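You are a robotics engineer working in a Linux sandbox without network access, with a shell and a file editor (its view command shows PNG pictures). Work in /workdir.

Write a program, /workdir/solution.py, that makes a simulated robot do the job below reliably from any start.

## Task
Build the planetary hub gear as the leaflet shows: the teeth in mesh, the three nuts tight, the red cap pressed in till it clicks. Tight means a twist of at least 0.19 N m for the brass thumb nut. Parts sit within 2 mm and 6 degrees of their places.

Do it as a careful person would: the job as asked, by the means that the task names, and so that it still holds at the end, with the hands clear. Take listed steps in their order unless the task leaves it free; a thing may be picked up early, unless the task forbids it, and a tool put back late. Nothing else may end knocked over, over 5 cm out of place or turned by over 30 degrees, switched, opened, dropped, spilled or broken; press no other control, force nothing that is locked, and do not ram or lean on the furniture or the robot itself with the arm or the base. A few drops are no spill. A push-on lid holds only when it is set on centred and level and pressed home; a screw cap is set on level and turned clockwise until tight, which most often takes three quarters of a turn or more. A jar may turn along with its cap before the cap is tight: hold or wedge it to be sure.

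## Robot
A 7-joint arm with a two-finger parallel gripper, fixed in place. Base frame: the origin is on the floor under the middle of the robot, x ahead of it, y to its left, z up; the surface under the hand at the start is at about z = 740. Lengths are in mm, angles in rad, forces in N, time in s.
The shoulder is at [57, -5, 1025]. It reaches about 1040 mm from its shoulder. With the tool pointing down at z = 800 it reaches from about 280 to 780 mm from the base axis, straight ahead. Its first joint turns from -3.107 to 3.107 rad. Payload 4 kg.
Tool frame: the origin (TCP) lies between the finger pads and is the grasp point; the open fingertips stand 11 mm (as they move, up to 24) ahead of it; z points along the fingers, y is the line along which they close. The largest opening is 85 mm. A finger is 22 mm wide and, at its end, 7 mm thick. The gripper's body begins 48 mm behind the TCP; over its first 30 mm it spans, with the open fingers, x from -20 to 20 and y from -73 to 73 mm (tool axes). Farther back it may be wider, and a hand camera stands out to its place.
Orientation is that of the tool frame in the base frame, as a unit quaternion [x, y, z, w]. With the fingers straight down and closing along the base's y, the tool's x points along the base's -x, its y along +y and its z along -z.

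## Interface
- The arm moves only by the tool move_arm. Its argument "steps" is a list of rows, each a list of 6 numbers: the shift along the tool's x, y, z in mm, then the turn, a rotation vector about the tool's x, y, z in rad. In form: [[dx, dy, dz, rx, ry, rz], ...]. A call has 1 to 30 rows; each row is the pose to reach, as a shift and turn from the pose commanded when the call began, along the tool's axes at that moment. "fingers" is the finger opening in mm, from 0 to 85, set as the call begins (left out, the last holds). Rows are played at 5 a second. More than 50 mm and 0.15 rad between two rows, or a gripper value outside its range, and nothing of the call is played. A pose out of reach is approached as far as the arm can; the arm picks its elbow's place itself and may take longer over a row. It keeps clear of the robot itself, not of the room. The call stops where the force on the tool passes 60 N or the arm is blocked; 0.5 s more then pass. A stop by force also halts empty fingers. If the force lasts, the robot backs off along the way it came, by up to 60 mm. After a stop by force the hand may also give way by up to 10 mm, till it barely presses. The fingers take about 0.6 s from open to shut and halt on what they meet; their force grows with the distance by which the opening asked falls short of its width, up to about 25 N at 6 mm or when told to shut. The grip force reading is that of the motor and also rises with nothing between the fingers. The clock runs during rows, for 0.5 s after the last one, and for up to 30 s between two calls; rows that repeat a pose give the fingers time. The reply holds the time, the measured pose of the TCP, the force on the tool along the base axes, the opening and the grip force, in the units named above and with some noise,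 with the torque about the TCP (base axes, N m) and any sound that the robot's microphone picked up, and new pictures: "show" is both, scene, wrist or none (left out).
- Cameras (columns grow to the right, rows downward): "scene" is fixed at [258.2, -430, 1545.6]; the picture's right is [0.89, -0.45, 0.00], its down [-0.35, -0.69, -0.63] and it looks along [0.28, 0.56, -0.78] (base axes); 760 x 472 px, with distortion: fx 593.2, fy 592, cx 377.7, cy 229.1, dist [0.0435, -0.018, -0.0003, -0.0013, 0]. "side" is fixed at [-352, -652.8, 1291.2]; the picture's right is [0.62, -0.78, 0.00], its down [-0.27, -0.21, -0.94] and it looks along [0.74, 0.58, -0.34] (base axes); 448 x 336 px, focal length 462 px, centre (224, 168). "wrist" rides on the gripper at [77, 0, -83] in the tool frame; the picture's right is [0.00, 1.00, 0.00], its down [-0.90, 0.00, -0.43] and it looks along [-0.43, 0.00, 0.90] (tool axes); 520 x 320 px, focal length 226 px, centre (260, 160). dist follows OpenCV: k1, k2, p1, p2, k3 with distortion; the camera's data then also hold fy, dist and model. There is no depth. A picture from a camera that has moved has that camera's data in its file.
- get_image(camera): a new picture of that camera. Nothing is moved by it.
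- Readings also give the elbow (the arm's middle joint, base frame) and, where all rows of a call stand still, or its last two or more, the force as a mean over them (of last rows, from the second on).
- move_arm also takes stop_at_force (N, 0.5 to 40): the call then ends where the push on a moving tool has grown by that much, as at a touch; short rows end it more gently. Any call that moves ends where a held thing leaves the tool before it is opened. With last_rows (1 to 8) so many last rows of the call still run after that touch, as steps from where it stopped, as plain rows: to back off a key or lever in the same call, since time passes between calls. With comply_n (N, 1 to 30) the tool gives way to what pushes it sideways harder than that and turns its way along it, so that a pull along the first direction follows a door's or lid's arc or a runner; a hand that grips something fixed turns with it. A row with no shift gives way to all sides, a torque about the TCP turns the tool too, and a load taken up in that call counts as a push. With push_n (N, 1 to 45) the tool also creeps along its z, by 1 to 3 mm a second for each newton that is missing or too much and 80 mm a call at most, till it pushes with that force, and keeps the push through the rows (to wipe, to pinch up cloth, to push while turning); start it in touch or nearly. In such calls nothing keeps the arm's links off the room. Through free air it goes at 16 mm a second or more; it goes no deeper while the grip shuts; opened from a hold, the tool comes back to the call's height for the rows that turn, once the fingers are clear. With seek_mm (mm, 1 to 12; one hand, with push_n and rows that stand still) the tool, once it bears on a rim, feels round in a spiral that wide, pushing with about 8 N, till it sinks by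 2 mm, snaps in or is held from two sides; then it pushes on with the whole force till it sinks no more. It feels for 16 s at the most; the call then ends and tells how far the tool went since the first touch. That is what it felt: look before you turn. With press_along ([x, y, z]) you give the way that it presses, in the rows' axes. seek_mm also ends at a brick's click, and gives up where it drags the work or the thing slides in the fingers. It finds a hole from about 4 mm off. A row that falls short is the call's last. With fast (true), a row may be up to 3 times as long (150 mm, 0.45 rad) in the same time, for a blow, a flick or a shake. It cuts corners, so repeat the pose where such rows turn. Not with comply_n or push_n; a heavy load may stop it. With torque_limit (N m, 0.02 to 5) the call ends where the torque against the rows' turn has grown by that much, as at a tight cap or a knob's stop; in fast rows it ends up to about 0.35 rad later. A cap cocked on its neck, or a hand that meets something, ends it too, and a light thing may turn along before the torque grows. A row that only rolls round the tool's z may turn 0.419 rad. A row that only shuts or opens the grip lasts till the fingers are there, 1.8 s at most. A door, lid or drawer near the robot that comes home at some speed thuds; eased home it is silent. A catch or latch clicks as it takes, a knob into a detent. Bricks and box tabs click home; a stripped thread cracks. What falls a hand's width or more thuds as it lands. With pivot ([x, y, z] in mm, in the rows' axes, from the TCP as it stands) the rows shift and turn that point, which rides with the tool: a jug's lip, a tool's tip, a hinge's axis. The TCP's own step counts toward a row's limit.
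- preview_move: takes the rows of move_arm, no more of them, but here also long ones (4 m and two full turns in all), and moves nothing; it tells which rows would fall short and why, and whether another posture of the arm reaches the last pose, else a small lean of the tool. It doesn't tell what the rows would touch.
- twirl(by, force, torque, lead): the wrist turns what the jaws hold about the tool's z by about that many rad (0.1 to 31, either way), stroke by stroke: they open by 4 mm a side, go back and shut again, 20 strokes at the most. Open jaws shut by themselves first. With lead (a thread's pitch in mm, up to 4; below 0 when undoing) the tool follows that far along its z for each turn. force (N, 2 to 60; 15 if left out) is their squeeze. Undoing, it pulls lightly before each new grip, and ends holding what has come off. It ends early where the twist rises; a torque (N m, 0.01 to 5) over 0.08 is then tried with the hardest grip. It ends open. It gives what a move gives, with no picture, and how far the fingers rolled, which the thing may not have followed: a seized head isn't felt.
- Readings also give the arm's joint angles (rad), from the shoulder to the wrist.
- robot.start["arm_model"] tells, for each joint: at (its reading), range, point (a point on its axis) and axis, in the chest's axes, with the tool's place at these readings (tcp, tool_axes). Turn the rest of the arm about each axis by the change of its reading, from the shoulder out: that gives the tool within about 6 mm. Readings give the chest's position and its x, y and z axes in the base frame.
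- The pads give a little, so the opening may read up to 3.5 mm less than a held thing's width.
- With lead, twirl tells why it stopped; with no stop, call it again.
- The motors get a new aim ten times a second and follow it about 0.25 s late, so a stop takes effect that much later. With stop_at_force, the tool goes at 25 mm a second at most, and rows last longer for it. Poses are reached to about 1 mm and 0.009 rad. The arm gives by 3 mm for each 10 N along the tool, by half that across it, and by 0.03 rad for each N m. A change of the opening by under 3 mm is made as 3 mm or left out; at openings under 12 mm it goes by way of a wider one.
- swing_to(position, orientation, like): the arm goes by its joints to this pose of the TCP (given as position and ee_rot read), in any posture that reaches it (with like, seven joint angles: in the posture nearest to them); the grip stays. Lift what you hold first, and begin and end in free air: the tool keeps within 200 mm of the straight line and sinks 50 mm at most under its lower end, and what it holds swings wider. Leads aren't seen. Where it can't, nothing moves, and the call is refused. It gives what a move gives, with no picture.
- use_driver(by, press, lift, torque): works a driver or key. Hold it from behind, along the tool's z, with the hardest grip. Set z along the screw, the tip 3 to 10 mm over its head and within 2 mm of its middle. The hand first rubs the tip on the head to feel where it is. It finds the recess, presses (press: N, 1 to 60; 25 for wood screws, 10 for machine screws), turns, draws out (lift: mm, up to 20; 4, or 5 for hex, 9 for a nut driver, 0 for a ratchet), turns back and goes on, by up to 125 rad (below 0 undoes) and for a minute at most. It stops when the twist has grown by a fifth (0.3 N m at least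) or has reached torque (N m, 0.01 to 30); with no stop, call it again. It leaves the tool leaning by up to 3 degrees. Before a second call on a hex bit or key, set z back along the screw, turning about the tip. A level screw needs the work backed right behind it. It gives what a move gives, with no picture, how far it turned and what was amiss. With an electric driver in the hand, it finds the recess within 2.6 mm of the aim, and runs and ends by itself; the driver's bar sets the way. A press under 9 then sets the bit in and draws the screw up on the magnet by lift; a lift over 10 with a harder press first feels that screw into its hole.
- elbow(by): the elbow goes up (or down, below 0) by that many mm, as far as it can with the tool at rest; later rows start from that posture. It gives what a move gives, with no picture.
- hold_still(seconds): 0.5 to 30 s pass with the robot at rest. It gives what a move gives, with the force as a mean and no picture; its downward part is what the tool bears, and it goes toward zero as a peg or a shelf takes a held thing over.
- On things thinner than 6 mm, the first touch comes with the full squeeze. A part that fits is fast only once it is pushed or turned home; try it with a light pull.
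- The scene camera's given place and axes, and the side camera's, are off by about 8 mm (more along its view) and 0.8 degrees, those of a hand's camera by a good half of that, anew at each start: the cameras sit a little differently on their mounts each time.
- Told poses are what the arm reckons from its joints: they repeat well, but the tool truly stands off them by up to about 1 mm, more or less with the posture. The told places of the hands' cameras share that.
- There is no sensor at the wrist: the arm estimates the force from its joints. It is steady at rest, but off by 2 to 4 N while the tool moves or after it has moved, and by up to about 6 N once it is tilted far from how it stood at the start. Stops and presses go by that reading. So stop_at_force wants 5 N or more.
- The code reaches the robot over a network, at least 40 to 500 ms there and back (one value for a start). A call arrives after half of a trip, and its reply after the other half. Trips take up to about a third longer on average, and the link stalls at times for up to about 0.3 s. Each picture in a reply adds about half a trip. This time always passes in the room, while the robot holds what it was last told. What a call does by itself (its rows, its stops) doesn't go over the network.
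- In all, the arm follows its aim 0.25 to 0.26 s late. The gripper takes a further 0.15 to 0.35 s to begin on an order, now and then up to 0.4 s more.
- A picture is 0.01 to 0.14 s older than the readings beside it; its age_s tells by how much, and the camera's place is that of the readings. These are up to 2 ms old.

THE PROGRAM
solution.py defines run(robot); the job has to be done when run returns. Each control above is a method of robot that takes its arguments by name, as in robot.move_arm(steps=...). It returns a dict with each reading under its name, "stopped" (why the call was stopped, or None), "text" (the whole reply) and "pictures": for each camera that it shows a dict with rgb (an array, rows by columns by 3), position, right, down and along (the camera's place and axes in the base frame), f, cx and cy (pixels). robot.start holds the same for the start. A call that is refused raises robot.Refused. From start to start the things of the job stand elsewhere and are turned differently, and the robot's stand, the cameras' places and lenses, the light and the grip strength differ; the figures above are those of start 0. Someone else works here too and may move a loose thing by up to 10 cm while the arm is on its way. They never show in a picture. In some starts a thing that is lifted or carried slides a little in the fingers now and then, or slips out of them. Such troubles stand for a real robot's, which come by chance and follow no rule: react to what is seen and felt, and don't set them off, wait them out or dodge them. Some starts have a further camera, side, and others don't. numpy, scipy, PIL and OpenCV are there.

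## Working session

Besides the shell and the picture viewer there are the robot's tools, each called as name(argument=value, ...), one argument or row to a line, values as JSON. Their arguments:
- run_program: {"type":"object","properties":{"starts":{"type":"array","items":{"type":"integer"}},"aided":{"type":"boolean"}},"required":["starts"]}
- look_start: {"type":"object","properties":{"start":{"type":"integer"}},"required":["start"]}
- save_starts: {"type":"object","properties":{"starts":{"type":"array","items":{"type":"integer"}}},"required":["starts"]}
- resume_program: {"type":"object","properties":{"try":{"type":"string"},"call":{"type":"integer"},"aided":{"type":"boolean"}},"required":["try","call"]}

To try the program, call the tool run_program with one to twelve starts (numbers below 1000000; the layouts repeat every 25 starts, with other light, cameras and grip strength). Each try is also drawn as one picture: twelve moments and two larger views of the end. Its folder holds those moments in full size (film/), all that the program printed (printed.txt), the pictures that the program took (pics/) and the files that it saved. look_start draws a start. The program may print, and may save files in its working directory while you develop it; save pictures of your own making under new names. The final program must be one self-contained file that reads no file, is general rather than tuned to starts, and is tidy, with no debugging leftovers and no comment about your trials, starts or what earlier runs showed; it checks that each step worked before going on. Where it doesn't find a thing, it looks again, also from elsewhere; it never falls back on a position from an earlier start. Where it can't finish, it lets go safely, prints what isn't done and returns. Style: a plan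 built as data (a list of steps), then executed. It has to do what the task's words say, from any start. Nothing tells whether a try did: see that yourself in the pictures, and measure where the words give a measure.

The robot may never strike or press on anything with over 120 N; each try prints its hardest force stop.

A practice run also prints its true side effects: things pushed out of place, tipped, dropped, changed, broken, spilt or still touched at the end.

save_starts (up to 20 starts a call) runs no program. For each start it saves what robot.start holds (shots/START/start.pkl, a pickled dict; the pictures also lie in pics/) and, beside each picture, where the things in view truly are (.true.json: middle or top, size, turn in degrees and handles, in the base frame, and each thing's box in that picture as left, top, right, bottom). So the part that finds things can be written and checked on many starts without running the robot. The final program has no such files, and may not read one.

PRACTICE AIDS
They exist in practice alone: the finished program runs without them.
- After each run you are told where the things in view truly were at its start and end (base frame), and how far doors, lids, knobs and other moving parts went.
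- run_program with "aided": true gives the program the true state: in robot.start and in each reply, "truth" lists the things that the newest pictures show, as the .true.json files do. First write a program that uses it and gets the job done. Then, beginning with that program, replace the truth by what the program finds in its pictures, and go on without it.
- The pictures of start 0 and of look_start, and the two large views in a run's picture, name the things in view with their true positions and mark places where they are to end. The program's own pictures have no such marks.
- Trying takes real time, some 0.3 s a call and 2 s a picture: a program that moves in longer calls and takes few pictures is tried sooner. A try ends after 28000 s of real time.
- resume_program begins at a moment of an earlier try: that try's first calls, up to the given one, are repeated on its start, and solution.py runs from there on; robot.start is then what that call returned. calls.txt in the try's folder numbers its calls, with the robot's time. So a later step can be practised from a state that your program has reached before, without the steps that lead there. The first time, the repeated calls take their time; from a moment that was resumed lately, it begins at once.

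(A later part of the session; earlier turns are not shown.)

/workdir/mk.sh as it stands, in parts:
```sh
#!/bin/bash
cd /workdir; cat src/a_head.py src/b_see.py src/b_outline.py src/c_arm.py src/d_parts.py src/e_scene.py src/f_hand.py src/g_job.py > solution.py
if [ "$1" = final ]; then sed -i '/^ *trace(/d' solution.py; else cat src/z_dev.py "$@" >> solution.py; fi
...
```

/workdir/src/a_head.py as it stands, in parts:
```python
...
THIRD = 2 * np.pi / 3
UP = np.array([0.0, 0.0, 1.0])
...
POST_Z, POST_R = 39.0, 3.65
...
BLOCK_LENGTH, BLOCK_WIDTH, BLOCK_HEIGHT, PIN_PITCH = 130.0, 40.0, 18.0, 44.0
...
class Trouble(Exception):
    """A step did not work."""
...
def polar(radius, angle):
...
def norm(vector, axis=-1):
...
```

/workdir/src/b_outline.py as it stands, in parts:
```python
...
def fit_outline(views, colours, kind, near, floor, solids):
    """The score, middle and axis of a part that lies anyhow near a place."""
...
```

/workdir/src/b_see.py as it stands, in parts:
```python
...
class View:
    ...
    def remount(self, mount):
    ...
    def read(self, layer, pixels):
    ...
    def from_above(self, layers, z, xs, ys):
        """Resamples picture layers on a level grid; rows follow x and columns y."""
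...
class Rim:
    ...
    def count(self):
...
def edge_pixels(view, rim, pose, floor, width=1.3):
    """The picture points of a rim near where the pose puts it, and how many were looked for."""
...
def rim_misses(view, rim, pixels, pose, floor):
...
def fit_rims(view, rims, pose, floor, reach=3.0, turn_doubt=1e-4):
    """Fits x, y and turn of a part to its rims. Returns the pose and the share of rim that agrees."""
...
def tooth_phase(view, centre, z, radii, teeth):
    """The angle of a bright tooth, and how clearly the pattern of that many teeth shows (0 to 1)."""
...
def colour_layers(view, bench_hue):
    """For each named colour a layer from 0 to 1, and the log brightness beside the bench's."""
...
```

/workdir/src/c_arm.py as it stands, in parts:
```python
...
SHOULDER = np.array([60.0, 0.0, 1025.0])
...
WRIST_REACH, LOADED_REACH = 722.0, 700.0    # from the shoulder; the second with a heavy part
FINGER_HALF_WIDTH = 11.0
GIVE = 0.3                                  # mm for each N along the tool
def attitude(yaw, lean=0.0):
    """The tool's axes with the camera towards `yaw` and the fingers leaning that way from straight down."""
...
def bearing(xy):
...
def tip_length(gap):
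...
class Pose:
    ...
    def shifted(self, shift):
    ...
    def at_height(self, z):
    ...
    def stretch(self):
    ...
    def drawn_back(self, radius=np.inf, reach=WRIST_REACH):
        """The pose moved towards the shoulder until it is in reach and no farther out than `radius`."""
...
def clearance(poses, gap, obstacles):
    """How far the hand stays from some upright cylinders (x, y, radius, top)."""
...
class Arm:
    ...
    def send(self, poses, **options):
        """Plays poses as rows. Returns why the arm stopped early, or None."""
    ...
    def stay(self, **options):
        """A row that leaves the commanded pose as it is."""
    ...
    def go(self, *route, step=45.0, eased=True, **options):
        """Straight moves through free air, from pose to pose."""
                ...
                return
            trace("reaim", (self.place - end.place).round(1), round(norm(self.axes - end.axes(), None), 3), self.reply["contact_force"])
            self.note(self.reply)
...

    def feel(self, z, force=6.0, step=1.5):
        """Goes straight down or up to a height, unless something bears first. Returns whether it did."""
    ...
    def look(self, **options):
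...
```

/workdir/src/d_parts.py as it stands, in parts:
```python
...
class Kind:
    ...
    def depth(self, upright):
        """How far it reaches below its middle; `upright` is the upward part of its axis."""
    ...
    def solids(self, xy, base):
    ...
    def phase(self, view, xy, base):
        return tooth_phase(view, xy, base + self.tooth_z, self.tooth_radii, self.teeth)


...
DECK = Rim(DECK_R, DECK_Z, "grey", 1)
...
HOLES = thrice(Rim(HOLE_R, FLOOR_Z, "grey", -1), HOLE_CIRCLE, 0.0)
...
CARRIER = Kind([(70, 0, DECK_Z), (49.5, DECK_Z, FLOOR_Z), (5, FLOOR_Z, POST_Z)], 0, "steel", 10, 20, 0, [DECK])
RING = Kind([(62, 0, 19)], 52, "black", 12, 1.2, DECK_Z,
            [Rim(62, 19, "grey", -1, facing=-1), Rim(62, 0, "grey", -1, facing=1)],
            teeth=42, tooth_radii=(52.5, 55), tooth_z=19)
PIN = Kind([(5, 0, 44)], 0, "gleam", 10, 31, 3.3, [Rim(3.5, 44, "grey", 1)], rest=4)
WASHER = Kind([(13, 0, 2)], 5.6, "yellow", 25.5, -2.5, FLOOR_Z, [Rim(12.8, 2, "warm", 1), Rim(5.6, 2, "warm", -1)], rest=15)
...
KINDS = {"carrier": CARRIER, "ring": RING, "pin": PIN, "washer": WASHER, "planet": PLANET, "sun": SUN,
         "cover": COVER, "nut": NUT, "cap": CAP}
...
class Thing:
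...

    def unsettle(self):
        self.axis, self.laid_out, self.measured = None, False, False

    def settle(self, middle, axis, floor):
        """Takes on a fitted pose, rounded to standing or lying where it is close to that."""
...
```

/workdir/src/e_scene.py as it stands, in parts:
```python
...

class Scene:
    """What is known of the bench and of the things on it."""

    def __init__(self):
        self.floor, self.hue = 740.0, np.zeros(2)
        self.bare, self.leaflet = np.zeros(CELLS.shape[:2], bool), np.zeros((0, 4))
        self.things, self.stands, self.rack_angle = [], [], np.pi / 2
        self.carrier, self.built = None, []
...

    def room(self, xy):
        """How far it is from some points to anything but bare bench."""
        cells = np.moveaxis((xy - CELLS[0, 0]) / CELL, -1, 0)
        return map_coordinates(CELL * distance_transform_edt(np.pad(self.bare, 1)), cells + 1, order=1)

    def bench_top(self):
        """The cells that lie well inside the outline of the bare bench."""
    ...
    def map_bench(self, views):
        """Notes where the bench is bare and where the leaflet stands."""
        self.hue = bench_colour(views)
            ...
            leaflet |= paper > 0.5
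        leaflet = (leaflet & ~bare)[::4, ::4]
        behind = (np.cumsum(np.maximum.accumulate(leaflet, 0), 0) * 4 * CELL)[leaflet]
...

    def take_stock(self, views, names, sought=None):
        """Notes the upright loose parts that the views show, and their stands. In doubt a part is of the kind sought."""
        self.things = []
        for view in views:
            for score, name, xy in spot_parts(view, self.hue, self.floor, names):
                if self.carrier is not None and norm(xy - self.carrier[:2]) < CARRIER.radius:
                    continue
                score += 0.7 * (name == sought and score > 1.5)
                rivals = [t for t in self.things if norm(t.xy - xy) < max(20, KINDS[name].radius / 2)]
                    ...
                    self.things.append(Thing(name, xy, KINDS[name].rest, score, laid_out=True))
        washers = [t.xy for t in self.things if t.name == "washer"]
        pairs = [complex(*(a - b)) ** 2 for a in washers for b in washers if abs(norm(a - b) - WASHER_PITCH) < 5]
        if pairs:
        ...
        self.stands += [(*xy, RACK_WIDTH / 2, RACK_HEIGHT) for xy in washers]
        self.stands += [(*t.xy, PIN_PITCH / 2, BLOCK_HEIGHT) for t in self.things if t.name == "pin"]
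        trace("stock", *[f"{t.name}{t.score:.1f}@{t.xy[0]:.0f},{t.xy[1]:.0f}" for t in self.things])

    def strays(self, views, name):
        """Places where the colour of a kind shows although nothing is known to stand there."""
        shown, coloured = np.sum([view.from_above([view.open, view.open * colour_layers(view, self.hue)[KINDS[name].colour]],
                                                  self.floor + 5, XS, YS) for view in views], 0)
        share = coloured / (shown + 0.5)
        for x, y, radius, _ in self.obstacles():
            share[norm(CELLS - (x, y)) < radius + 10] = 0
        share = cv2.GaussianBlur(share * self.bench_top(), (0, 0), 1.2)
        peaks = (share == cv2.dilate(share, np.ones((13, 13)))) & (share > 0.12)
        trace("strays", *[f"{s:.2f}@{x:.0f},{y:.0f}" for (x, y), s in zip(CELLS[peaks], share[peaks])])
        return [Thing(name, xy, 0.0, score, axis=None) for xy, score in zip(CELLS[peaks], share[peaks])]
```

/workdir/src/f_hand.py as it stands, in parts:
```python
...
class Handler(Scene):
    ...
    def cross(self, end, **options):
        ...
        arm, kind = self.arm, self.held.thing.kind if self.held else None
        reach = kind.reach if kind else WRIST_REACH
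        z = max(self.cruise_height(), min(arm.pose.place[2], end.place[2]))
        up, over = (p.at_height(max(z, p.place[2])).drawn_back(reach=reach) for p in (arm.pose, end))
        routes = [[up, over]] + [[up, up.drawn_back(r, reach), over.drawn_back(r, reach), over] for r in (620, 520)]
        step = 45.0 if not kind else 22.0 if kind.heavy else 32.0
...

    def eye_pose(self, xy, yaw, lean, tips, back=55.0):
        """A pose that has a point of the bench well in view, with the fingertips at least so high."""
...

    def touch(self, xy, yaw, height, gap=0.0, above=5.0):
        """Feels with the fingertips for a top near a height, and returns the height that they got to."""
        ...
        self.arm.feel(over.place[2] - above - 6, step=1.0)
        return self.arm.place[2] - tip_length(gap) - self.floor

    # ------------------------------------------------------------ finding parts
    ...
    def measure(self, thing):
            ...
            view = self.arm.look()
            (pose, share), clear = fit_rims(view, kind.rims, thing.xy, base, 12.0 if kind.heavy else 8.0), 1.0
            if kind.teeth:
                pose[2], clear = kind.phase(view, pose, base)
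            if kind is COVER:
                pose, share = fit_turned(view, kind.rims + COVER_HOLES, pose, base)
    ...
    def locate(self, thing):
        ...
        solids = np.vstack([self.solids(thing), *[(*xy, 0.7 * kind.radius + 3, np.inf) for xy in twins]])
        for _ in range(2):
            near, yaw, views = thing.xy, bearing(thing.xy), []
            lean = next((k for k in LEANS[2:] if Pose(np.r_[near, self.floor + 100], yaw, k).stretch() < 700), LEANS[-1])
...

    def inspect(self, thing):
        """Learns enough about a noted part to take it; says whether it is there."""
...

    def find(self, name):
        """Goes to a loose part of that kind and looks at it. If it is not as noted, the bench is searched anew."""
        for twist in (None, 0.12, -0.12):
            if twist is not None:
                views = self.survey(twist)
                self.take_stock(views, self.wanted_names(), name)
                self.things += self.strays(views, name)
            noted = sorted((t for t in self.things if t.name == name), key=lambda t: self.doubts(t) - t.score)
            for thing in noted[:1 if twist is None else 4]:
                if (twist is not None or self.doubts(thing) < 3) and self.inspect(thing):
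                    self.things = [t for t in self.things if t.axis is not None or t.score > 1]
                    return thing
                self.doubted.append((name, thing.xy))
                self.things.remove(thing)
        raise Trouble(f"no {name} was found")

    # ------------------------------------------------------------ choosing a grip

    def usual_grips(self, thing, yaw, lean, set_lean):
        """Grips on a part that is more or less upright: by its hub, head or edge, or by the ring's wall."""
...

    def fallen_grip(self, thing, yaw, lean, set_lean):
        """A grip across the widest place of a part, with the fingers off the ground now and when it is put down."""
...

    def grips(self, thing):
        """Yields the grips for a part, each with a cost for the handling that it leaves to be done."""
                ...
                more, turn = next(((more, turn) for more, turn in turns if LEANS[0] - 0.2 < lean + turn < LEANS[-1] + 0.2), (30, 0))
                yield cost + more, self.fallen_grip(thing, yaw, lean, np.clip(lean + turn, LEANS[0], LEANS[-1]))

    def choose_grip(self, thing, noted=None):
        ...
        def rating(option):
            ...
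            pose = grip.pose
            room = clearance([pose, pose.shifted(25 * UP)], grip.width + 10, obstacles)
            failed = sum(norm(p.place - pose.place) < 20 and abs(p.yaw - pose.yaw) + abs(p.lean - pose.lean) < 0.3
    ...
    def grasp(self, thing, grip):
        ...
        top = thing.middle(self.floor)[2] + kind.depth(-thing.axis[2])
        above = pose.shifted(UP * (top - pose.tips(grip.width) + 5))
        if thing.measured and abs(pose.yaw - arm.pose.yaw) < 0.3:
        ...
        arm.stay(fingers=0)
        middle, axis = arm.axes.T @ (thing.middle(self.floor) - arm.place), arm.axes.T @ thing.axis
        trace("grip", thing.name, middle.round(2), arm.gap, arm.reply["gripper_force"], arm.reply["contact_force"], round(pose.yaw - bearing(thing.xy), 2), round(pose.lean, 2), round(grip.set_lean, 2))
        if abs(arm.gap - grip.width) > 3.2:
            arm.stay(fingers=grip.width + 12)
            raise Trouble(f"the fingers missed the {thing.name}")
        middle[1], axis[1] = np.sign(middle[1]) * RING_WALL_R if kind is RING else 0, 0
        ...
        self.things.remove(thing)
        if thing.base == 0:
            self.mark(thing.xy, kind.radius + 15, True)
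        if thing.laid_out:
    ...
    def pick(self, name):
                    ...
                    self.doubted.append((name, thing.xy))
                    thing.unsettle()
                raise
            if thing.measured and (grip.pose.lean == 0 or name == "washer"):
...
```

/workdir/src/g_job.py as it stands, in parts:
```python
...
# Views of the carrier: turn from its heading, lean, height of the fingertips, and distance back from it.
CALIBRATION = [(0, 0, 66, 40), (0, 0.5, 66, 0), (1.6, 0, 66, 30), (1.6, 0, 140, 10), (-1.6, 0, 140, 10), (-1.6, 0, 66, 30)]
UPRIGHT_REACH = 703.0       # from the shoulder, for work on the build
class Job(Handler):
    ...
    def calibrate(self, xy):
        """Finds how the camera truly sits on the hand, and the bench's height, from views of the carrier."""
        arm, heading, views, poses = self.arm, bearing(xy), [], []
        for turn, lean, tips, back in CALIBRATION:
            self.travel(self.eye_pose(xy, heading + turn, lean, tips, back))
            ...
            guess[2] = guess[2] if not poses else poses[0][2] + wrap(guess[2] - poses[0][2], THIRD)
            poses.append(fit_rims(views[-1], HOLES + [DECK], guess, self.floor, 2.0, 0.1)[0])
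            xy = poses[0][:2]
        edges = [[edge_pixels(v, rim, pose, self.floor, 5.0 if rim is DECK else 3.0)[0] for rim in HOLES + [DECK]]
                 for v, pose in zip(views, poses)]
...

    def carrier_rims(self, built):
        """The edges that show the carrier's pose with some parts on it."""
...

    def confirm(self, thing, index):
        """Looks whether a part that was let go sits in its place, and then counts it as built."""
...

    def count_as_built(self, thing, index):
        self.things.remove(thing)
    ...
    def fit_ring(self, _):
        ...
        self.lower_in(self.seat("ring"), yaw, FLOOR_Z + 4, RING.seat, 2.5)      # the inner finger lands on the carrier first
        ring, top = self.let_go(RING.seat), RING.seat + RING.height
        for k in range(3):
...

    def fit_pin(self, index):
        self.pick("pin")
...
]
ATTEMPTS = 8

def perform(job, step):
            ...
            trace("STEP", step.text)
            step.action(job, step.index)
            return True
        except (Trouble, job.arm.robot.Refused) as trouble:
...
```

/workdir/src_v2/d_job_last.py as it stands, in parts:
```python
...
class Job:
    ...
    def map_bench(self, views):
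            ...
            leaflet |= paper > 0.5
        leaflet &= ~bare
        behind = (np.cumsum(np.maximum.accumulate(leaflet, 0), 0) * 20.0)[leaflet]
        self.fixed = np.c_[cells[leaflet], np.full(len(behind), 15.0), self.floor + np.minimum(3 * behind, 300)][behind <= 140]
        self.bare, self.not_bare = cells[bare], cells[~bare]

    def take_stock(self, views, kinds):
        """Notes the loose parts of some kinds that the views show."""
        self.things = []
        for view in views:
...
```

```bash
cd /workdir && cp -r src src_v3 && python3 - <<'E'
def sub(p, old, new, count=1):
    s=open(p).read()
    assert s.count(old)>=1, (p, old[:60])
    open(p,'w').write(s.replace(old,new,count))
def cut(p, start, end, new):
    s=open(p).read(); a=s.index(start); b=s.index(end,a) if end else len(s)
    open(p,'w').write(s[:a]+new+s[b:])

# ---- arm
sub('src/c_arm.py','''            trace("reaim"''','''            if norm(self.reply["contact_force"]) > 18:
                raise Trouble("something is in the hand's way")
            trace("reaim"''')

# ---- parts
cut('src/d_parts.py','    def unsettle(self):','    def settle(','')

# ---- scene
sub('src/e_scene.py','''        self.bare, self.leaflet = np.zeros(CELLS.shape[:2], bool), np.zeros((0, 4))
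''','''        self.bare, self.usable = np.zeros((2, *CELLS.shape[:2]), bool)
        self.leaflet = np.zeros((0, 4))
''')
cut('src/e_scene.py','    def room(self, xy):','    def bench_top','''    def room(self, xy):
        """How far it is from some points to anything but bare bench."""
        return read_cells(CELL * distance_transform_edt(self.bare), xy)

''')
sub('src/e_scene.py','''

class Scene:''','''

def read_cells(layer, xy):
    return map_coordinates(np.float32(layer), np.moveaxis((xy - CELLS[0, 0]) / CELL, -1, 0), order=1)


class Scene:''')
cut('src/e_scene.py','        leaflet = (leaflet & ~bare)[::4, ::4]','    def take_stock','''        leaflet &= ~bare
        hidden = np.maximum.accumulate(leaflet, 0)
        behind = np.cumsum(hidden, 0) * CELL
        columns = np.dstack([CELLS, np.full_like(behind, 15), self.floor + np.minimum(3 * behind + 45, 300)])
        self.bare, self.leaflet = bare, columns[::4, ::4][(leaflet & (behind < 140))[::4, ::4]]
        self.usable = (CELL * distance_transform_edt(~hidden) > 15) & (norm(CELLS - SHOULDER[:2]) < 920)

''')
sub('src/e_scene.py','''        """Notes where the bench is bare and where the leaflet stands."""''','''        """Notes where the bench is bare, where the leaflet stands, and where the hand can get at things."""''')
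sub('src/e_scene.py','''        self.things = []
        for view in views:''','''        self.things = [t for t in self.things if not t.laid_out and t.score > 1]
        for view in views:''')
sub('src/e_scene.py','''                if self.carrier is not None and norm(xy - self.carrier[:2]) < CARRIER.radius:
                    continue
''','''                on_carrier = self.carrier is not None and norm(xy - self.carrier[:2]) < CARRIER.radius
                if on_carrier or not read_cells(self.usable, xy[None]):
                    continue
''')
sub('src/e_scene.py','''        washers = [t.xy for t in self.things if t.name == "washer"]
''','''        washers, pins = ([t.xy for t in self.things if t.name == name and t.laid_out] for name in ("washer", "pin"))
''')
sub('src/e_scene.py','''[(*t.xy, PIN_PITCH / 2, BLOCK_HEIGHT) for t in self.things if t.name == "pin"]''','''[(*xy, PIN_PITCH / 2, BLOCK_HEIGHT) for xy in pins]''')
cut('src/e_scene.py','    def strays(self',None,'''    def strays(self, views, name):
        """Places where a part may have fallen: where its colour shows unexplained, and on the build and the stands."""
        shown, coloured = np.sum([view.from_above([view.open, view.open * colour_layers(view, self.hue)[KINDS[name].colour]],
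                                                  self.floor + 5, XS, YS) for view in views], 0)
        share = coloured / (shown + 0.5)
        for x, y, radius, _ in self.solids():
            share[norm(CELLS - (x, y)) < radius + 10] = 0
        share = cv2.GaussianBlur(share * self.bench_top() * self.usable, (0, 0), 1.2)
        peaks = (share == cv2.dilate(share, np.ones((13, 13)))) & (share > 0.08)
        trace("strays", *[f"{s:.2f}@{x:.0f},{y:.0f}" for (x, y), s in zip(CELLS[peaks], share[peaks])])
        places = sorted(zip(share[peaks], CELLS[peaks]), key=lambda place: -place[0])[:4] + [(0.05, self.carrier[:2])]
        for stand in self.stands:
            if all(norm(xy - stand[:2]) > 60 for _, xy in places):
                places.append((0.0, np.array(stand[:2])))
        return [Thing(name, xy, 0.0, score, axis=None) for score, xy in places]


''')

# ---- hand
p='src/f_hand.py'
sub(p,'''        reach = kind.reach if kind else WRIST_REACH
        z = max''','''        reach = kind.reach if kind else WRIST_REACH
        if clearance([end], options.get("fingers", arm.gap), self.leaflet) < -4:
            raise Trouble("the leaflet is in the way")
        z = max''')
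cut(p,'    def eye_pose(','    def touch(','''    def raised_clear(self, pose, gap, without=None):
        """The pose, raised as far as it takes to have the hand clear of what is known."""
        obstacles = self.obstacles(without)
        for _ in range(8):
            if clearance([pose], gap, obstacles) > 6:
                break
            pose = pose.shifted(8 * UP).drawn_back()
        return pose

    def eye_pose(self, xy, yaw, lean, tips, back=55.0):
        """A pose that has a point of the bench well in view, with the fingertips at least so high."""
        pose = Pose(np.r_[xy - polar(back * np.clip(1 - lean, 0.4, 1), yaw), self.floor + tips + 24], yaw, lean)
        return self.raised_clear(pose.drawn_back(), self.arm.gap)

''')
sub(p,'''            (pose, share), clear = fit_rims(view, kind.rims, thing.xy, base, 12.0 if kind.heavy else 8.0), 1.0
            if kind.teeth:
                pose[2], clear = kind.phase(view, pose, base)
''','''            pose, share = fit_rims(view, kind.rims, thing.xy, base, 12.0 if kind.heavy else 8.0)
            pose[2], clear = kind.phase(view, pose, base)
''')
sub('src/d_parts.py','''        return tooth_phase(view, xy, base + self.tooth_z, self.tooth_radii, self.teeth)''','''        """The turn of its teeth and how clearly they show."""
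        return tooth_phase(view, xy, base + self.tooth_z, self.tooth_radii, self.teeth) if self.teeth else (0.0, 1.0)''')
cut(p,'        for _ in range(2):\n            near, yaw, views','    def inspect(','''        for least in (0.56, 0.78):
            near, yaw, views = thing.xy, bearing(thing.xy), []
            lean = next((k for k in LEANS[2:] if Pose(np.r_[near, self.floor + 100], yaw, k).stretch() < 700), LEANS[-1])
            for aside, back in ((80, 40), (0, 10), (-80, 40)):
                self.travel(self.eye_pose(near + polar(aside, yaw + np.pi / 2), yaw, lean, 48 + kind.radius, back), fingers=0)
                views.append(self.arm.look())
            colours = [colour_layers(view, self.hue)[kind.colour] for view in views]
            score, middle, axis = fit_outline(views, colours, kind, near, self.floor, solids)
            trace("LOCATE", thing.name, round(score, 2), near.round(), (middle - self.floor * UP).round(1), axis.round(2), _keep(self, thing, views, solids, middle))
            if score < least:
                return False
            thing.settle(middle, axis, self.floor)
            if score > 0.85 and norm(thing.xy - near) < 25:
                break
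        return True

''')
cut(p,'    def find(self, name):','    # ------------------------------------------------------------ choosing','''    def find(self, name):
        """Goes to a loose part of that kind and looks at it. If it is not as noted, the bench is searched anew."""
        for twist in (None, 0.12, -0.12):
            guesses = []
            if twist is not None:
                views = self.survey(twist)
                self.take_stock(views, self.wanted_names(), name)
                guesses = self.strays(views, name)
            noted = sorted((t for t in self.things if t.name == name), key=lambda t: self.doubts(t) - t.score)
            for thing in [t for t in noted[:1] if self.doubts(t) < 3] if twist is None else noted + guesses:
                self.things = [t for t in self.things if t is not thing] + [thing]
                self.doubted.append((name, thing.xy))
                if self.inspect(thing):
                    self.doubted.pop()
                    return thing
                self.things.remove(thing)
        raise Trouble(f"no {name} was found")

''')
cut(p,'    def fallen_grip(','    def grips(','''    def fallen_grip(self, thing, yaw, lean, set_lean, off_centre):
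        """A grip across the widest place of a part, with the fingers off the ground now and when it is put down."""
        kind, axes, middle = thing.kind, attitude(yaw, lean), thing.middle(self.floor)
        radius, low, high = max(kind.profile)
        tips = middle + ((low + high - kind.height) / 2 + off_centre) * thing.axis + 6 * axes[:, 2]
        for up in (UP, axes @ attitude(yaw, set_lean)[2]):
            lowest = up @ (tips - middle) - FINGER_HALF_WIDTH * abs(up @ axes[:, 0])
            tips = tips + up * max(0.0, 0.7 - kind.depth(up @ thing.axis) - lowest)
        return Grip(Pose(tips - tip_length(2 * radius) * axes[:, 2], yaw, lean), 2 * radius, set_lean)

''')
sub(p,'''                yield cost + more, self.fallen_grip(thing, yaw, lean, np.clip(lean + turn, LEANS[0], LEANS[-1]))
''','''                set_lean = np.clip(lean + turn, LEANS[0], LEANS[-1])
                for off_centre in (0, -9, 9, -18, 18) if kind is PIN and thing.base > 0 else (0,):
                    yield cost + more + 0.3 * abs(off_centre), self.fallen_grip(thing, yaw, lean, set_lean, off_centre)
''')
sub(p,'''            room = clearance([pose, pose.shifted(25 * UP)], grip.width + 10, obstacles)''','''            room = clearance([pose, pose.shifted(25 * UP)], grip.width + 9, obstacles)''')
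cut(p,'        above = pose.shifted(UP * (top','        middle, axis = arm.axes.T','''        above, opening = pose.shifted(UP * (top - pose.tips(grip.width) + 5)), grip.width + 9 + 3 * kind.heavy
        if thing.measured and abs(pose.yaw - arm.pose.yaw) < 0.3:
            arm.go(above.at_height(max(arm.pose.place[2], above.place[2])).drawn_back(), above)
        else:
            self.travel(self.raised_clear(above, opening, thing).at_height(max(above.place[2], 0)), fingers=opening)
        pinch = kind is WASHER and not thing.laid_out
        touched = arm.feel(pose.place[2] - 2 * pinch - 4 * (kind.heavy and not thing.measured), 8.0, 1.0 if pinch else 3.0)
        if touched and arm.place[2] > pose.place[2] + (2.5 if thing.measured and not pinch else 6):
            raise Trouble(f"the fingers met something on the way to the {thing.name}")
        if touched and pinch:
            thing.base = arm.pose.tips(grip.width) - self.floor
            arm.send([arm.pose.shifted(-12 * GIVE * UP)])
        arm.stay(fingers=0)
''')
sub(p,'''            self.travel(self.raised_clear(above, opening, thing).at_height(max(above.place[2], 0)), fingers=opening)''','''            self.travel(above.at_height(self.raised_clear(above, opening, thing).place[2]), fingers=opening)''')
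sub(p,'''            arm.stay(fingers=grip.width + 12)
''','''            arm.stay(fingers=opening)
''')
sub(p,'''        if thing.base == 0:
            self.mark''','''        if thing.measured and thing.base == 0:
            self.mark''')
sub(p,'''                    thing.unsettle()
''','')

# ---- job
p='src/g_job.py'
sub(p,'(0, 0.5, 66, 0)','(0, 0.5, 66, 110)')
cut(p,'        edges = [[edge_pixels(v, rim, pose, self.floor, 5.0','    def carrier_rims','''        if np.ptp(poses, 0)[2] > 0.1:
            raise Trouble("the views of the carrier do not agree")
        floor = self.floor + self.touch(np.mean(poses[2:], 0)[:2], heading, POST_Z, above=12) - POST_Z
        if abs(floor - self.floor) > 5:
            raise Trouble("the carrier's post was not felt")

        def costs(x):
            """The unknowns are the mount, the carrier's pose, and how much holes and deck seem swollen."""
            out = [x[:3] * 0.05, x[3:6] * 60]
            for view, found in zip(views, edges):
                view.remount(x)
                out += [(rim_misses(view, rim, pixels, x[6:9], floor) - x[9 + (rim is DECK)]) * (0.5 if rim is DECK else 1)
                        for rim, pixels in zip(rims, found)]
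            return np.concatenate(out)

        edges = [[edge_pixels(v, rim, pose, self.floor, 5.0 if rim is DECK else 3.0)[0] for rim in rims]
                 for v, pose in zip(views, poses)]
        state = np.r_[arm.mount, poses[0], 0, 0]
        for _ in range(2):
            state = least_squares(costs, state, loss="soft_l1", f_scale=0.15, x_scale=[1, 1, 1, .01, .01, .01, 1, 1, .02, 1, 1]).x
            misfit = np.median(abs(costs(state)))
            edges = [[edge_pixels(v, rim, state[6:9], floor)[0] for rim in rims] for v in views]
        trace("calib", state.round(3), round(floor, 2), round(misfit, 3), np.ptp(poses, 0).round(2))
        if misfit > 0.25 or norm(state[:3]) > 25:
            raise Trouble("the views of the carrier do not agree")
        arm.mount, self.carrier, self.floor = state[:6], state[6:9], floor

''')
sub(p,'''        arm, heading, views, poses = self.arm, bearing(xy), [], []
''','''        arm, heading, rims, views, poses = self.arm, bearing(xy), HOLES + [DECK], [], []
''')
sub(p,'fit_rims(views[-1], HOLES + [DECK], guess','fit_rims(views[-1], rims, guess')
cut(p,'    def confirm(self','    def count_as_built','''    def seen_in_place(self, name, index):
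        kind, yaw = KINDS[name], self.arm.pose.yaw
        for back in (25, 55, 0):
            view = self.look_at_build(self.seat(name, index), yaw, back, [(name, index)])
            seat, base = self.seat(name, index), self.floor + kind.seat
            pose, share = fit_rims(view, kind.rims, seat, base, 3.0)
            trace("seat", name, index, (pose[:2] - seat).round(2), round(share, 2), round(kind.phase(view, pose, base)[1], 2))
            if share > 0.4 and norm(pose[:2] - seat) < 2.0 and kind.phase(view, pose, base)[1] > 0.55:
                return True
        return False

    def felt_in_place(self, name, index):
        """Whether the top of the ring, at three places, or of a pin is at its height."""
        top, spots = KINDS[name].seat + KINDS[name].height, [self.seat(name, index)]
        if name == "ring":
            spots = [spots[0] + polar(57, bearing(self.carrier) + np.pi + k * THIRD) for k in range(3)]
        return all(abs(self.touch(xy, self.work_yaw(xy, top), top, above=6) - top) < 1.2 for xy in spots)

    def in_place(self, thing, index):
        """Checks whether a part that left the fingers sits in its place, and then counts it as built."""
        name = thing.name
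        if self.seen_in_place(name, index) and (name not in ("ring", "pin") or self.felt_in_place(name, index)):
            self.count_as_built(thing, index)
        return (name, index) in self.built

    def confirm(self, thing, index):
        if not self.in_place(thing, index):
            raise Trouble(f"the {thing.name} does not sit in its place")

    def fell_home(self, name, index):
        """Whether a part that only has to drop in, and left the fingers near its place, has come to sit there."""
        near = [t for t in self.things if t.name == name and t.axis is None and norm(t.xy - self.seat(name, index)) < 60]
        return name not in ("carrier", "nut", "cap") and any(self.in_place(thing, index) for thing in near[:1])

''')
cut(p,'        ring, top = self.let_go(RING.seat)','    def fit_pin','''        self.confirm(self.let_go(RING.seat), 0)

''')
sub(p,'''            step.action(job, step.index)
''','''            if not job.fell_home(step.part, step.index):
                step.action(job, step.index)
''')
sub(p,'ATTEMPTS = 8','ATTEMPTS = 10')
sub('src/f_hand.py','''        return self.arm.place[2] - tip_length(gap) - self.floor
''','''        trace("touched", round(self.arm.place[2] - tip_length(gap) - self.floor - height, 2))
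        return self.arm.place[2] - tip_length(gap) - self.floor
''')
E
sed -n 60,200p tmp/mock.py
```

```text
        s.bare=(S.CELLS[...,0]<x0)&(S.CELLS[...,0]>280)
        for k,xy in items: s.mark(np.array(xy),S.KINDS[k].radius+8,False)
    S.Job.map_bench=mb
    def grasp(s,thing,grip): m.width=grip.width; G0(s,thing,grip)
    def let_go(s,*a): t=L0(s,*a); m.width=0; return t
    def touch(s,xy,yaw,height,*a,**k): T0(s,xy,yaw,height,*a,**k); return height
    S.Job.grasp,S.Job.let_go,S.Job.touch=grasp,let_go,touch
    S._LINES.clear(); S._JOB.clear(); S._N[0]=0
    S._pk=type('x',(),dict(dump=lambda *a:None,dumps=lambda *a:b''))
    t=time.time()
    S.run(m); print(st,'t',round(m.t),'calls',S._N[0],'max stretch',round(m.maxs),'cpu',round(time.time()-t))
    for l in S._LINES:
        if 'CRASH' in l or 'dragged' in l or 'TROUBLE' in l or (V and V in l): print(l)
V=os.environ.get('V')
for st in sys.argv[1:]: go(int(st))
```

```bash
cd /workdir && ls && wc -l src/*.py && cat mk.sh && cat src/a_head.py src/b_see.py
```

```text
mk.sh
pics
resume.sh
runs
shots
solution.py
src
src_v1
src_v2
src_v3
start0
tmp
   51 src/a_head.py
   90 src/b_outline.py
  276 src/b_see.py
  215 src/c_arm.py
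  112 src/d_parts.py
  131 src/e_scene.py
  401 src/f_hand.py
  470 src/g_job.py
   62 src/z_dev.py
 1808 total
#!/bin/bash
cd /workdir; cat src/a_head.py src/b_see.py src/b_outline.py src/c_arm.py src/d_parts.py src/e_scene.py src/f_hand.py src/g_job.py > solution.py
if [ "$1" = final ]; then sed -i '/^ *trace(/d' solution.py; else cat src/z_dev.py "$@" >> solution.py; fi
python3 -c "import ast;ast.parse(open('/workdir/solution.py').read())"; wc -l solution.py; date
"""Builds the planetary hub gear with the wrist camera as the only eye.

Lengths are in mm and angles in rad. Heights of parts are counted from the bench top.
"""
from dataclasses import dataclass, field, replace
from typing import Callable

import cv2
import numpy as np
from scipy.linalg import null_space
from scipy.ndimage import distance_transform_edt, gaussian_filter1d, map_coordinates
from scipy.optimize import least_squares
from scipy.spatial.transform import Rotation

THIRD = 2 * np.pi / 3
UP = np.array([0.0, 0.0, 1.0])

# The carrier.
DECK_Z, DECK_R = 12.2, 63.9
FLOOR_Z = 15.0
HOLE_CIRCLE, HOLE_R = 33.75, 5.05
STUD_CIRCLE, STUD_Z, STUD_R = 37.0, 56.0, 2.05
PILLAR_Z, PILLAR_R = 43.0, 6.5
POST_Z, POST_R = 39.0, 3.65

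# The pin block and the washer rack.
BLOCK_LENGTH, BLOCK_WIDTH, BLOCK_HEIGHT, PIN_PITCH = 130.0, 40.0, 18.0, 44.0
RACK_WIDTH, RACK_HEIGHT, WASHER_PITCH = 56.0, 10.0, 46.0


class Trouble(Exception):
    """A step did not work."""


def wrap(angle, period=2 * np.pi):
    return (angle + period / 2) % period - period / 2


def polar(radius, angle):
    return radius * np.array([np.cos(angle), np.sin(angle)])


def norm(vector, axis=-1):
    return np.linalg.norm(vector, axis=axis)


def circle(centre, radius, z, count=48):
    angles = np.arange(count) * 2 * np.pi / count
    return np.c_[np.asarray(centre)[:2] + polar(radius, angles).T, np.full(count, z)]


# ---------------------------------------------------------------- seeing

class View:
    """A wrist picture with its camera. `mount` corrects the told place and axes of the camera."""

    def __init__(self, picture, mount):
        self.focal = picture["f"]
        self.centre = np.array([picture["cx"], picture["cy"]]) - 0.5
        rgb = picture["rgb"]
        if picture.get("dist") is not None:
            lens = np.array([[self.focal, 0, self.centre[0]], [0, self.focal, self.centre[1]], [0, 0, 1]])
            rgb = cv2.undistort(rgb, lens, np.array(picture["dist"], float))
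        self.rgb = rgb.astype(np.float32)
        self.layers = {}
        self.open = np.ones(rgb.shape[:2], np.uint8)
        axes = np.array([picture["right"], picture["down"], picture["along"]]).T
        self.told_axes = Rotation.from_matrix(axes).as_matrix()
        self.told_place = np.array(picture["position"], float)
        self.remount(mount)

    def remount(self, mount):
        self.place = self.told_place + self.told_axes @ mount[:3]
        self.axes = self.told_axes @ Rotation.from_rotvec(mount[3:6]).as_matrix()

    def project(self, points):
        local = (points - self.place) @ self.axes
        return local[..., :2] / np.maximum(local[..., 2:], 1.0) * self.focal + self.centre

    def on_plane(self, pixels, z):
        flat = (pixels - self.centre) / self.focal
        rays = np.concatenate([flat, np.ones_like(flat[..., :1])], -1) @ self.axes.T
        return self.place[:2] + rays[..., :2] * (z - self.place[2]) / np.minimum(rays[..., 2:], -0.05)

    def hide(self, points):
        """Marks the picture of a convex body as not to be used."""
        hull = cv2.convexHull(np.clip(self.project(points), -2000, 2000).astype(np.int32))
        cv2.fillConvexPoly(self.open, hull, 0)

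    def read(self, layer, pixels):
        return map_coordinates(layer, [pixels[..., 1], pixels[..., 0]], order=1, output=float)

    def shows(self, pixels):
        return self.read(self.open, pixels) > 0.99

    def from_above(self, layers, z, xs, ys):
        """Resamples picture layers on a level grid; rows follow x and columns y."""
        grid = np.stack(np.meshgrid(xs, ys, [z], indexing="ij"), -1)[:, :, 0]
        pixels = self.project(grid).astype(np.float32)
        return [cv2.remap(np.float32(layer), pixels, None, cv2.INTER_LINEAR) for layer in layers]

    def layer(self, name):
        """A picture layer in which things of the named colour are bright."""
        if name not in self.layers:
            red, green, blue = np.moveaxis(self.rgb + 12, 2, 0)
            ratios = {"grey": (red + green + blue) / 3, "warm": red / blue, "red": red / green, "blue": blue / red}
            self.layers[name] = 100 * np.log(ratios[name])
        return self.layers[name]


@dataclass
class Rim:
    """A level circular edge of a part; `sign` is +1 where the inside is brighter in `layer`.

    With `facing` only the arc counts whose outer wall looks to the camera (+1) or away from it (-1).
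    """
    radius: float
    z: float
    layer: str
    sign: int
    offset: tuple = (0.0, 0.0)      # distance and angle from the part's axis
    facing: int = 0

    def centre(self, pose):
        return pose[:2] + polar(self.offset[0], self.offset[1] + pose[2])

    def count(self):
        return int(np.clip(5 * self.radius, 20, 120))


def edge_slopes(view, rim, centres, floor, offsets):
    """The brightness step across a rim, for each centre, point of the rim and radial offset."""
    spokes = circle((0, 0), 1.0, 0.0, rim.count())
    base = np.c_[centres, np.full(len(centres), floor + rim.z)]
    pixels = view.project(base[:, None, None] + spokes[None, :, None] * (rim.radius + offsets)[:, None])
    levels = view.read(view.layer(rim.layer), pixels)
    outward = (view.place[:2] - centres) @ spokes[:, :2].T - rim.radius
    return pixels, -rim.sign * levels, view.shows(pixels).all(-1) & (rim.facing * outward >= 0)


def coarse_fit(view, rims, pose, floor, reach):
    """Tries shifts of the pose on a grid and returns the one at which the rims stand out most."""
    steps = np.arange(-reach, reach + 0.01, max(0.5, reach / 12))
    shifts = np.stack(np.meshgrid(steps, steps), -1).reshape(-1, 2)
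    span = max(0.7, reach / 14)
    score = np.zeros(len(shifts))
    for rim in rims:
        _, levels, seen = edge_slopes(view, rim, rim.centre(pose) + shifts, floor, np.array([-span, span]))
        score += (np.clip(levels[..., 1] - levels[..., 0], -25, 25) * seen).mean(1) * np.sqrt(rim.count())
    return pose + np.r_[shifts[score.argmax()], 0]


def edge_pixels(view, rim, pose, floor, width=1.3):
    """The picture points of a rim near where the pose puts it, and how many were looked for."""
    centre = rim.centre(pose)
    grain = norm(np.r_[centre, floor + rim.z] - view.place) / view.focal / 4
    offsets = np.arange(-round(width / grain) - 5, round(width / grain) + 6) * grain
    pixels, levels, seen = (a[0] for a in edge_slopes(view, rim, centre[None], floor, offsets))
    slope = gaussian_filter1d(levels, 2, axis=1, order=1) * 4
    peak, row = slope[:, 4:-4].argmax(1) + 4, np.arange(len(slope))
    before, top, after = slope[row, peak - 1], slope[row, peak], slope[row, peak + 1]
    part = 0.5 * (before - after) / np.minimum(before - 2 * top + after, -1e-6)
    found = pixels[row, peak] + part[:, None] * (pixels[row, peak + 1] - pixels[row, peak])
    return found[seen & (top > 3) & (top >= before) & (top >= after)], int(seen.sum())


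def rim_misses(view, rim, pixels, pose, floor):
    return norm(view.on_plane(pixels, floor + rim.z) - rim.centre(pose)) - rim.radius


def fit_rims(view, rims, pose, floor, reach=3.0, turn_doubt=1e-4):
    """Fits x, y and turn of a part to its rims. Returns the pose and the share of rim that agrees."""
    guess = np.r_[pose, 0.0][:3]
    pose = coarse_fit(view, rims, guess, floor, reach)
    for width in (1.6, 1.0):
        edges = [edge_pixels(view, rim, pose, floor, width) for rim in rims]

        def misses(x):
            return [rim_misses(view, rim, pixels, x[:3], floor) - swell
                    for rim, (pixels, _), swell in zip(rims, edges, x[3:])]

        def costs(x):
            return np.concatenate(misses(x) + [x[3:] * 2, (x[:2] - pose[:2]) * 0.02, [(x[2] - guess[2]) / turn_doubt * 0.1]])

        best = least_squares(costs, np.r_[pose, np.zeros(len(rims))], loss="soft_l1", f_scale=0.12,
                             x_scale=np.r_[1, 1, 0.02, np.ones(len(rims))]).x
        pose = best[:3]
    agreeing = sum((abs(m) < 0.45).sum() for m in misses(best))
    wanted = max(sum(seen for _, seen in edges), 0.3 * sum(rim.count() for rim in rims))
    return pose, agreeing / wanted


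def fit_turned(view, rims, pose, floor):
    """Like fit_rims, for a threefold part whose place is known well and whose turn is not."""
    turns, span = pose[2] + np.arange(-THIRD / 2, THIRD / 2, 0.02), np.array([-1.5, 1.5])
    contrast = sum(np.diff(edge_slopes(view, rim, np.array([rim.centre(np.r_[pose[:2], t]) for t in turns]),
                                       floor, span)[1]).mean((1, 2)) for rim in rims)
    return fit_rims(view, rims, np.r_[pose[:2], turns[contrast.argmax()]], floor, 1.0, 0.1)


def tooth_phase(view, centre, z, radii, teeth):
    """The angle of a bright tooth, and how clearly the pattern of that many teeth shows (0 to 1)."""
    count = teeth * 12
    angles = np.arange(count) * 2 * np.pi / count
    pixels = view.project(np.array([circle(centre, r, z, count) for r in np.linspace(*radii, 4)]))
    seen = view.shows(pixels).all(0)
    levels = view.read(view.layer("grey"), pixels).mean(0)
    trend = gaussian_filter1d(levels * seen, 8, mode="wrap") / (gaussian_filter1d(seen * 1.0, 8, mode="wrap") + 1e-6)
    ripple = (levels - trend) * seen
    wave = (ripple * np.exp(1j * teeth * angles)).sum()
    return np.angle(wave) / teeth, abs(wave) / (np.sqrt((ripple ** 2).sum() * seen.sum() / 2) + 1e-6)


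def bench_colour(views):
    """The commonest hue in some views of the bench, as log red/green and log blue/green."""
    logs = np.log(np.concatenate([cv2.blur(v.rgb, (5, 5))[v.open > 0][::7] for v in views]) + 4)
    hues = logs[:, [0, 2]] - logs[:, [1]]
    hue = np.median(hues, 0)
    for radius in (0.15, 0.08, 0.05):
        hue = np.median(hues[norm(hues - hue) < radius], 0)
    return hue


def colour_layers(view, bench_hue):
    """For each named colour a layer from 0 to 1, and the log brightness beside the bench's."""
    logs = np.log(cv2.GaussianBlur(view.rgb, (0, 0), 0.6) + 4)
    red, blue = np.moveaxis(logs[..., [0, 2]] - logs[..., [1]] - bench_hue, 2, 0)
    plain = (np.hypot(red, blue) < 0.07) & (view.open > 0)
    light = logs[..., 1] - np.median(logs[..., 1][plain] if plain.sum() > 500 else logs[..., 1])

    def over(value, low, high):
        return np.clip((value - low) / (high - low), 0, 1)

    warmth, white = red - blue, over(view.rgb.min(2), 225, 245)
    layers = {
        "bench": over(np.hypot(red, blue), 0.12, 0.07) * over(light, -0.85, -0.6) * (1 - white),
        "red": over(red, 0.5, 0.65) * over(blue, -0.5, -0.35),
        "blue": over(warmth, -0.2, -0.35),
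        "yellow": over(blue, -0.17, -0.27),
        "cream": over(warmth, 0.2, 0.27) * over(warmth, 0.55, 0.45) * over(light, -0.7, -0.5),
        "steel": np.maximum(over(warmth, 0.07, 0.13) * over(blue, -0.25, -0.17) * over(light, -0.9, -0.6), white),
        "black": over(light, -0.45, -0.7) * over(np.hypot(red, blue), 0.4, 0.3),
    }
    ridges = cv2.morphologyEx(light, cv2.MORPH_TOPHAT, cv2.getStructuringElement(cv2.MORPH_ELLIPSE, (17, 17)))
    gaudy = np.max([layers[name] for name in ("red", "blue", "yellow")], 0)
    layers["gleam"] = over(ridges, 0.15, 0.4) * over(light, -0.5, -0.2) * (1 - gaudy)
    layers["light"], layers["shine"] = light, light - blue
    return {name: np.float32(layer) for name, layer in layers.items()}


def cream_patches(view, layers):
    """The convex outlines of the cream patches in a picture: the leaflet and the pin block."""
    cream = cv2.morphologyEx(np.uint8(layers["cream"] > 0.5) & view.open, cv2.MORPH_OPEN, np.ones((3, 3)))
    cream = cv2.morphologyEx(cream, cv2.MORPH_CLOSE, np.ones((5, 5)))
    for outline in cv2.findContours(cream, cv2.RETR_EXTERNAL, cv2.CHAIN_APPROX_SIMPLE)[0]:
        hull = cv2.convexHull(outline)
        if cv2.contourArea(outline) > max(400, 0.6 * cv2.contourArea(hull)):
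            yield hull[:, 0]


def leaflet_mask(view, layers, floor):
    """The part of the picture that the leaflet covers: a cream patch far wider than the pin block."""
    mask = np.zeros_like(view.open)
    for hull in cream_patches(view, layers):
        if min(cv2.minAreaRect(np.float32(view.on_plane(hull * 1.0, floor)))[1]) > 95:
            cv2.fillConvexPoly(mask, hull, 1)
    return mask


def spot_pin_block(view, layers, floor):
    """The three sockets of the pin block as (score, xy), if all of the block shows."""
    for hull in cream_patches(view, layers):
        corners = cv2.boxPoints(cv2.minAreaRect(np.float32(view.on_plane(hull * 1.0, floor + 14))))
        short, long = sorted((corners[1] - corners[0], corners[2] - corners[1]), key=norm)
        misfit = abs(norm(long) - BLOCK_LENGTH) + abs(norm(short) - BLOCK_WIDTH)
        if misfit < 22:
            yield from ((2 - misfit / 22, corners.mean(0) + k * PIN_PITCH * long / norm(long)) for k in (-1, 0, 1))


# What each upright part looks like, as tests on circles (radius, height) round its axis.
# A test wants the mean of a layer on the first circle, less that on the second, to reach a value.
LOOKS = {
    "carrier": [("steel", (57, 12), None, 0.7), ("light", (59, 12), (67, 11), 0.2), ("steel", (20, 15), None, 0.5),
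                ("bench", (80, 0), None, 0.5)],
    "ring": [("black", (59, 19), None, 0.85), ("light", (67, 19), (59, 19), 0.35), ("bench", (20, 0), None, 0.5)],
    "cover": [("blue", (43, 5), None, 0.75), ("blue", (43, 5), (52, 5), 0.6), ("blue", (26, 5), None, 0.6)],
    "cap": [("red", (10, 14), None, 0.85), ("red", (12.5, 14), (17.5, 14), 0.5), ("bench", (24, 14), None, 0.35)],
    "nut": [("yellow", (8, 22), None, 0.85), ("light", (4.6, 22), (1, 22), 0.45), ("yellow", (10, 22), (15, 22), 0.5),
            ("bench", (20, 22), None, 0.35)],
    "sun": [("yellow", (7.5, 24), None, 0.8), ("light", (7.2, 24), (3.3, 24), 0.6), ("yellow", (12, 14), None, 0.8),
            ("bench", (26, 14), None, 0.4)],
    "planet": [("steel", (8, 24), None, 0.65), ("light", (7.5, 24), (3.3, 24), 0.6), ("steel", (13, 14), None, 0.6),
               ("bench", (30, 14), None, 0.4)],
    "washer": [("yellow", (9, 17), None, 0.85), ("shine", (9, 17), (2.5, 17), 0.2), ("shine", (10.5, 17), (15.5, 17), 0.3),
               ("yellow", (2.5, 17), None, 0.5), ("yellow", (18, 10), None, 0.7)],
}


def spot_parts(view, bench_hue, floor, kinds):
    """Finds upright parts of the given kinds; returns (score, kind, xy), best first."""
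    layers = colour_layers(view, bench_hue)
    usable = view.open & (1 - leaflet_mask(view, layers, floor))
    found = [(score, "pin", xy) for score, xy in spot_pin_block(view, layers, floor) if "pin" in kinds]
    for kind in (k for k in kinds if k in LOOKS):
        key, (radius, z), _, _ = LOOKS[kind][0]
        scale = view.focal / (view.place[2] - floor - z)
        stride = max(1, int(scale * (2.5 if radius > 40 else 1.2)))
        near = cv2.blur(layers[key] * usable, (int(2.4 * radius * scale),) * 2)[::stride, ::stride] > 0.08
        places = view.on_plane(np.argwhere(near)[:, ::-1] * float(stride), floor + z)
        score = np.zeros(len(places))
        for name, *rounds, wanted in LOOKS[kind]:
            value = np.zeros(len(places))
            for sign, (r, height) in zip((1, -1), filter(None, rounds)):
                pixels = view.project(circle((0, 0), r, floor + height, 20) + np.c_[places, 0 * score][:, None])
                seen = view.read(usable, pixels)
                value += sign * (view.read(layers[name], pixels) * seen).sum(1) / (seen.sum(1) + 1e-6)
                value[seen.mean(1) < 0.6] = -9
            score += value / wanted / len(LOOKS[kind])
            places, score = places[value >= wanted], score[value >= wanted]
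        while len(places):
            same = norm(places - places[score.argmax()]) < max(18, radius)
            best = same & (score > 0.97 * score.max())
            found.append((float(score.max()), kind, places[best].mean(0)))
            places, score = places[~same], score[~same]
    return sorted(found, key=lambda item: -item[0])
```

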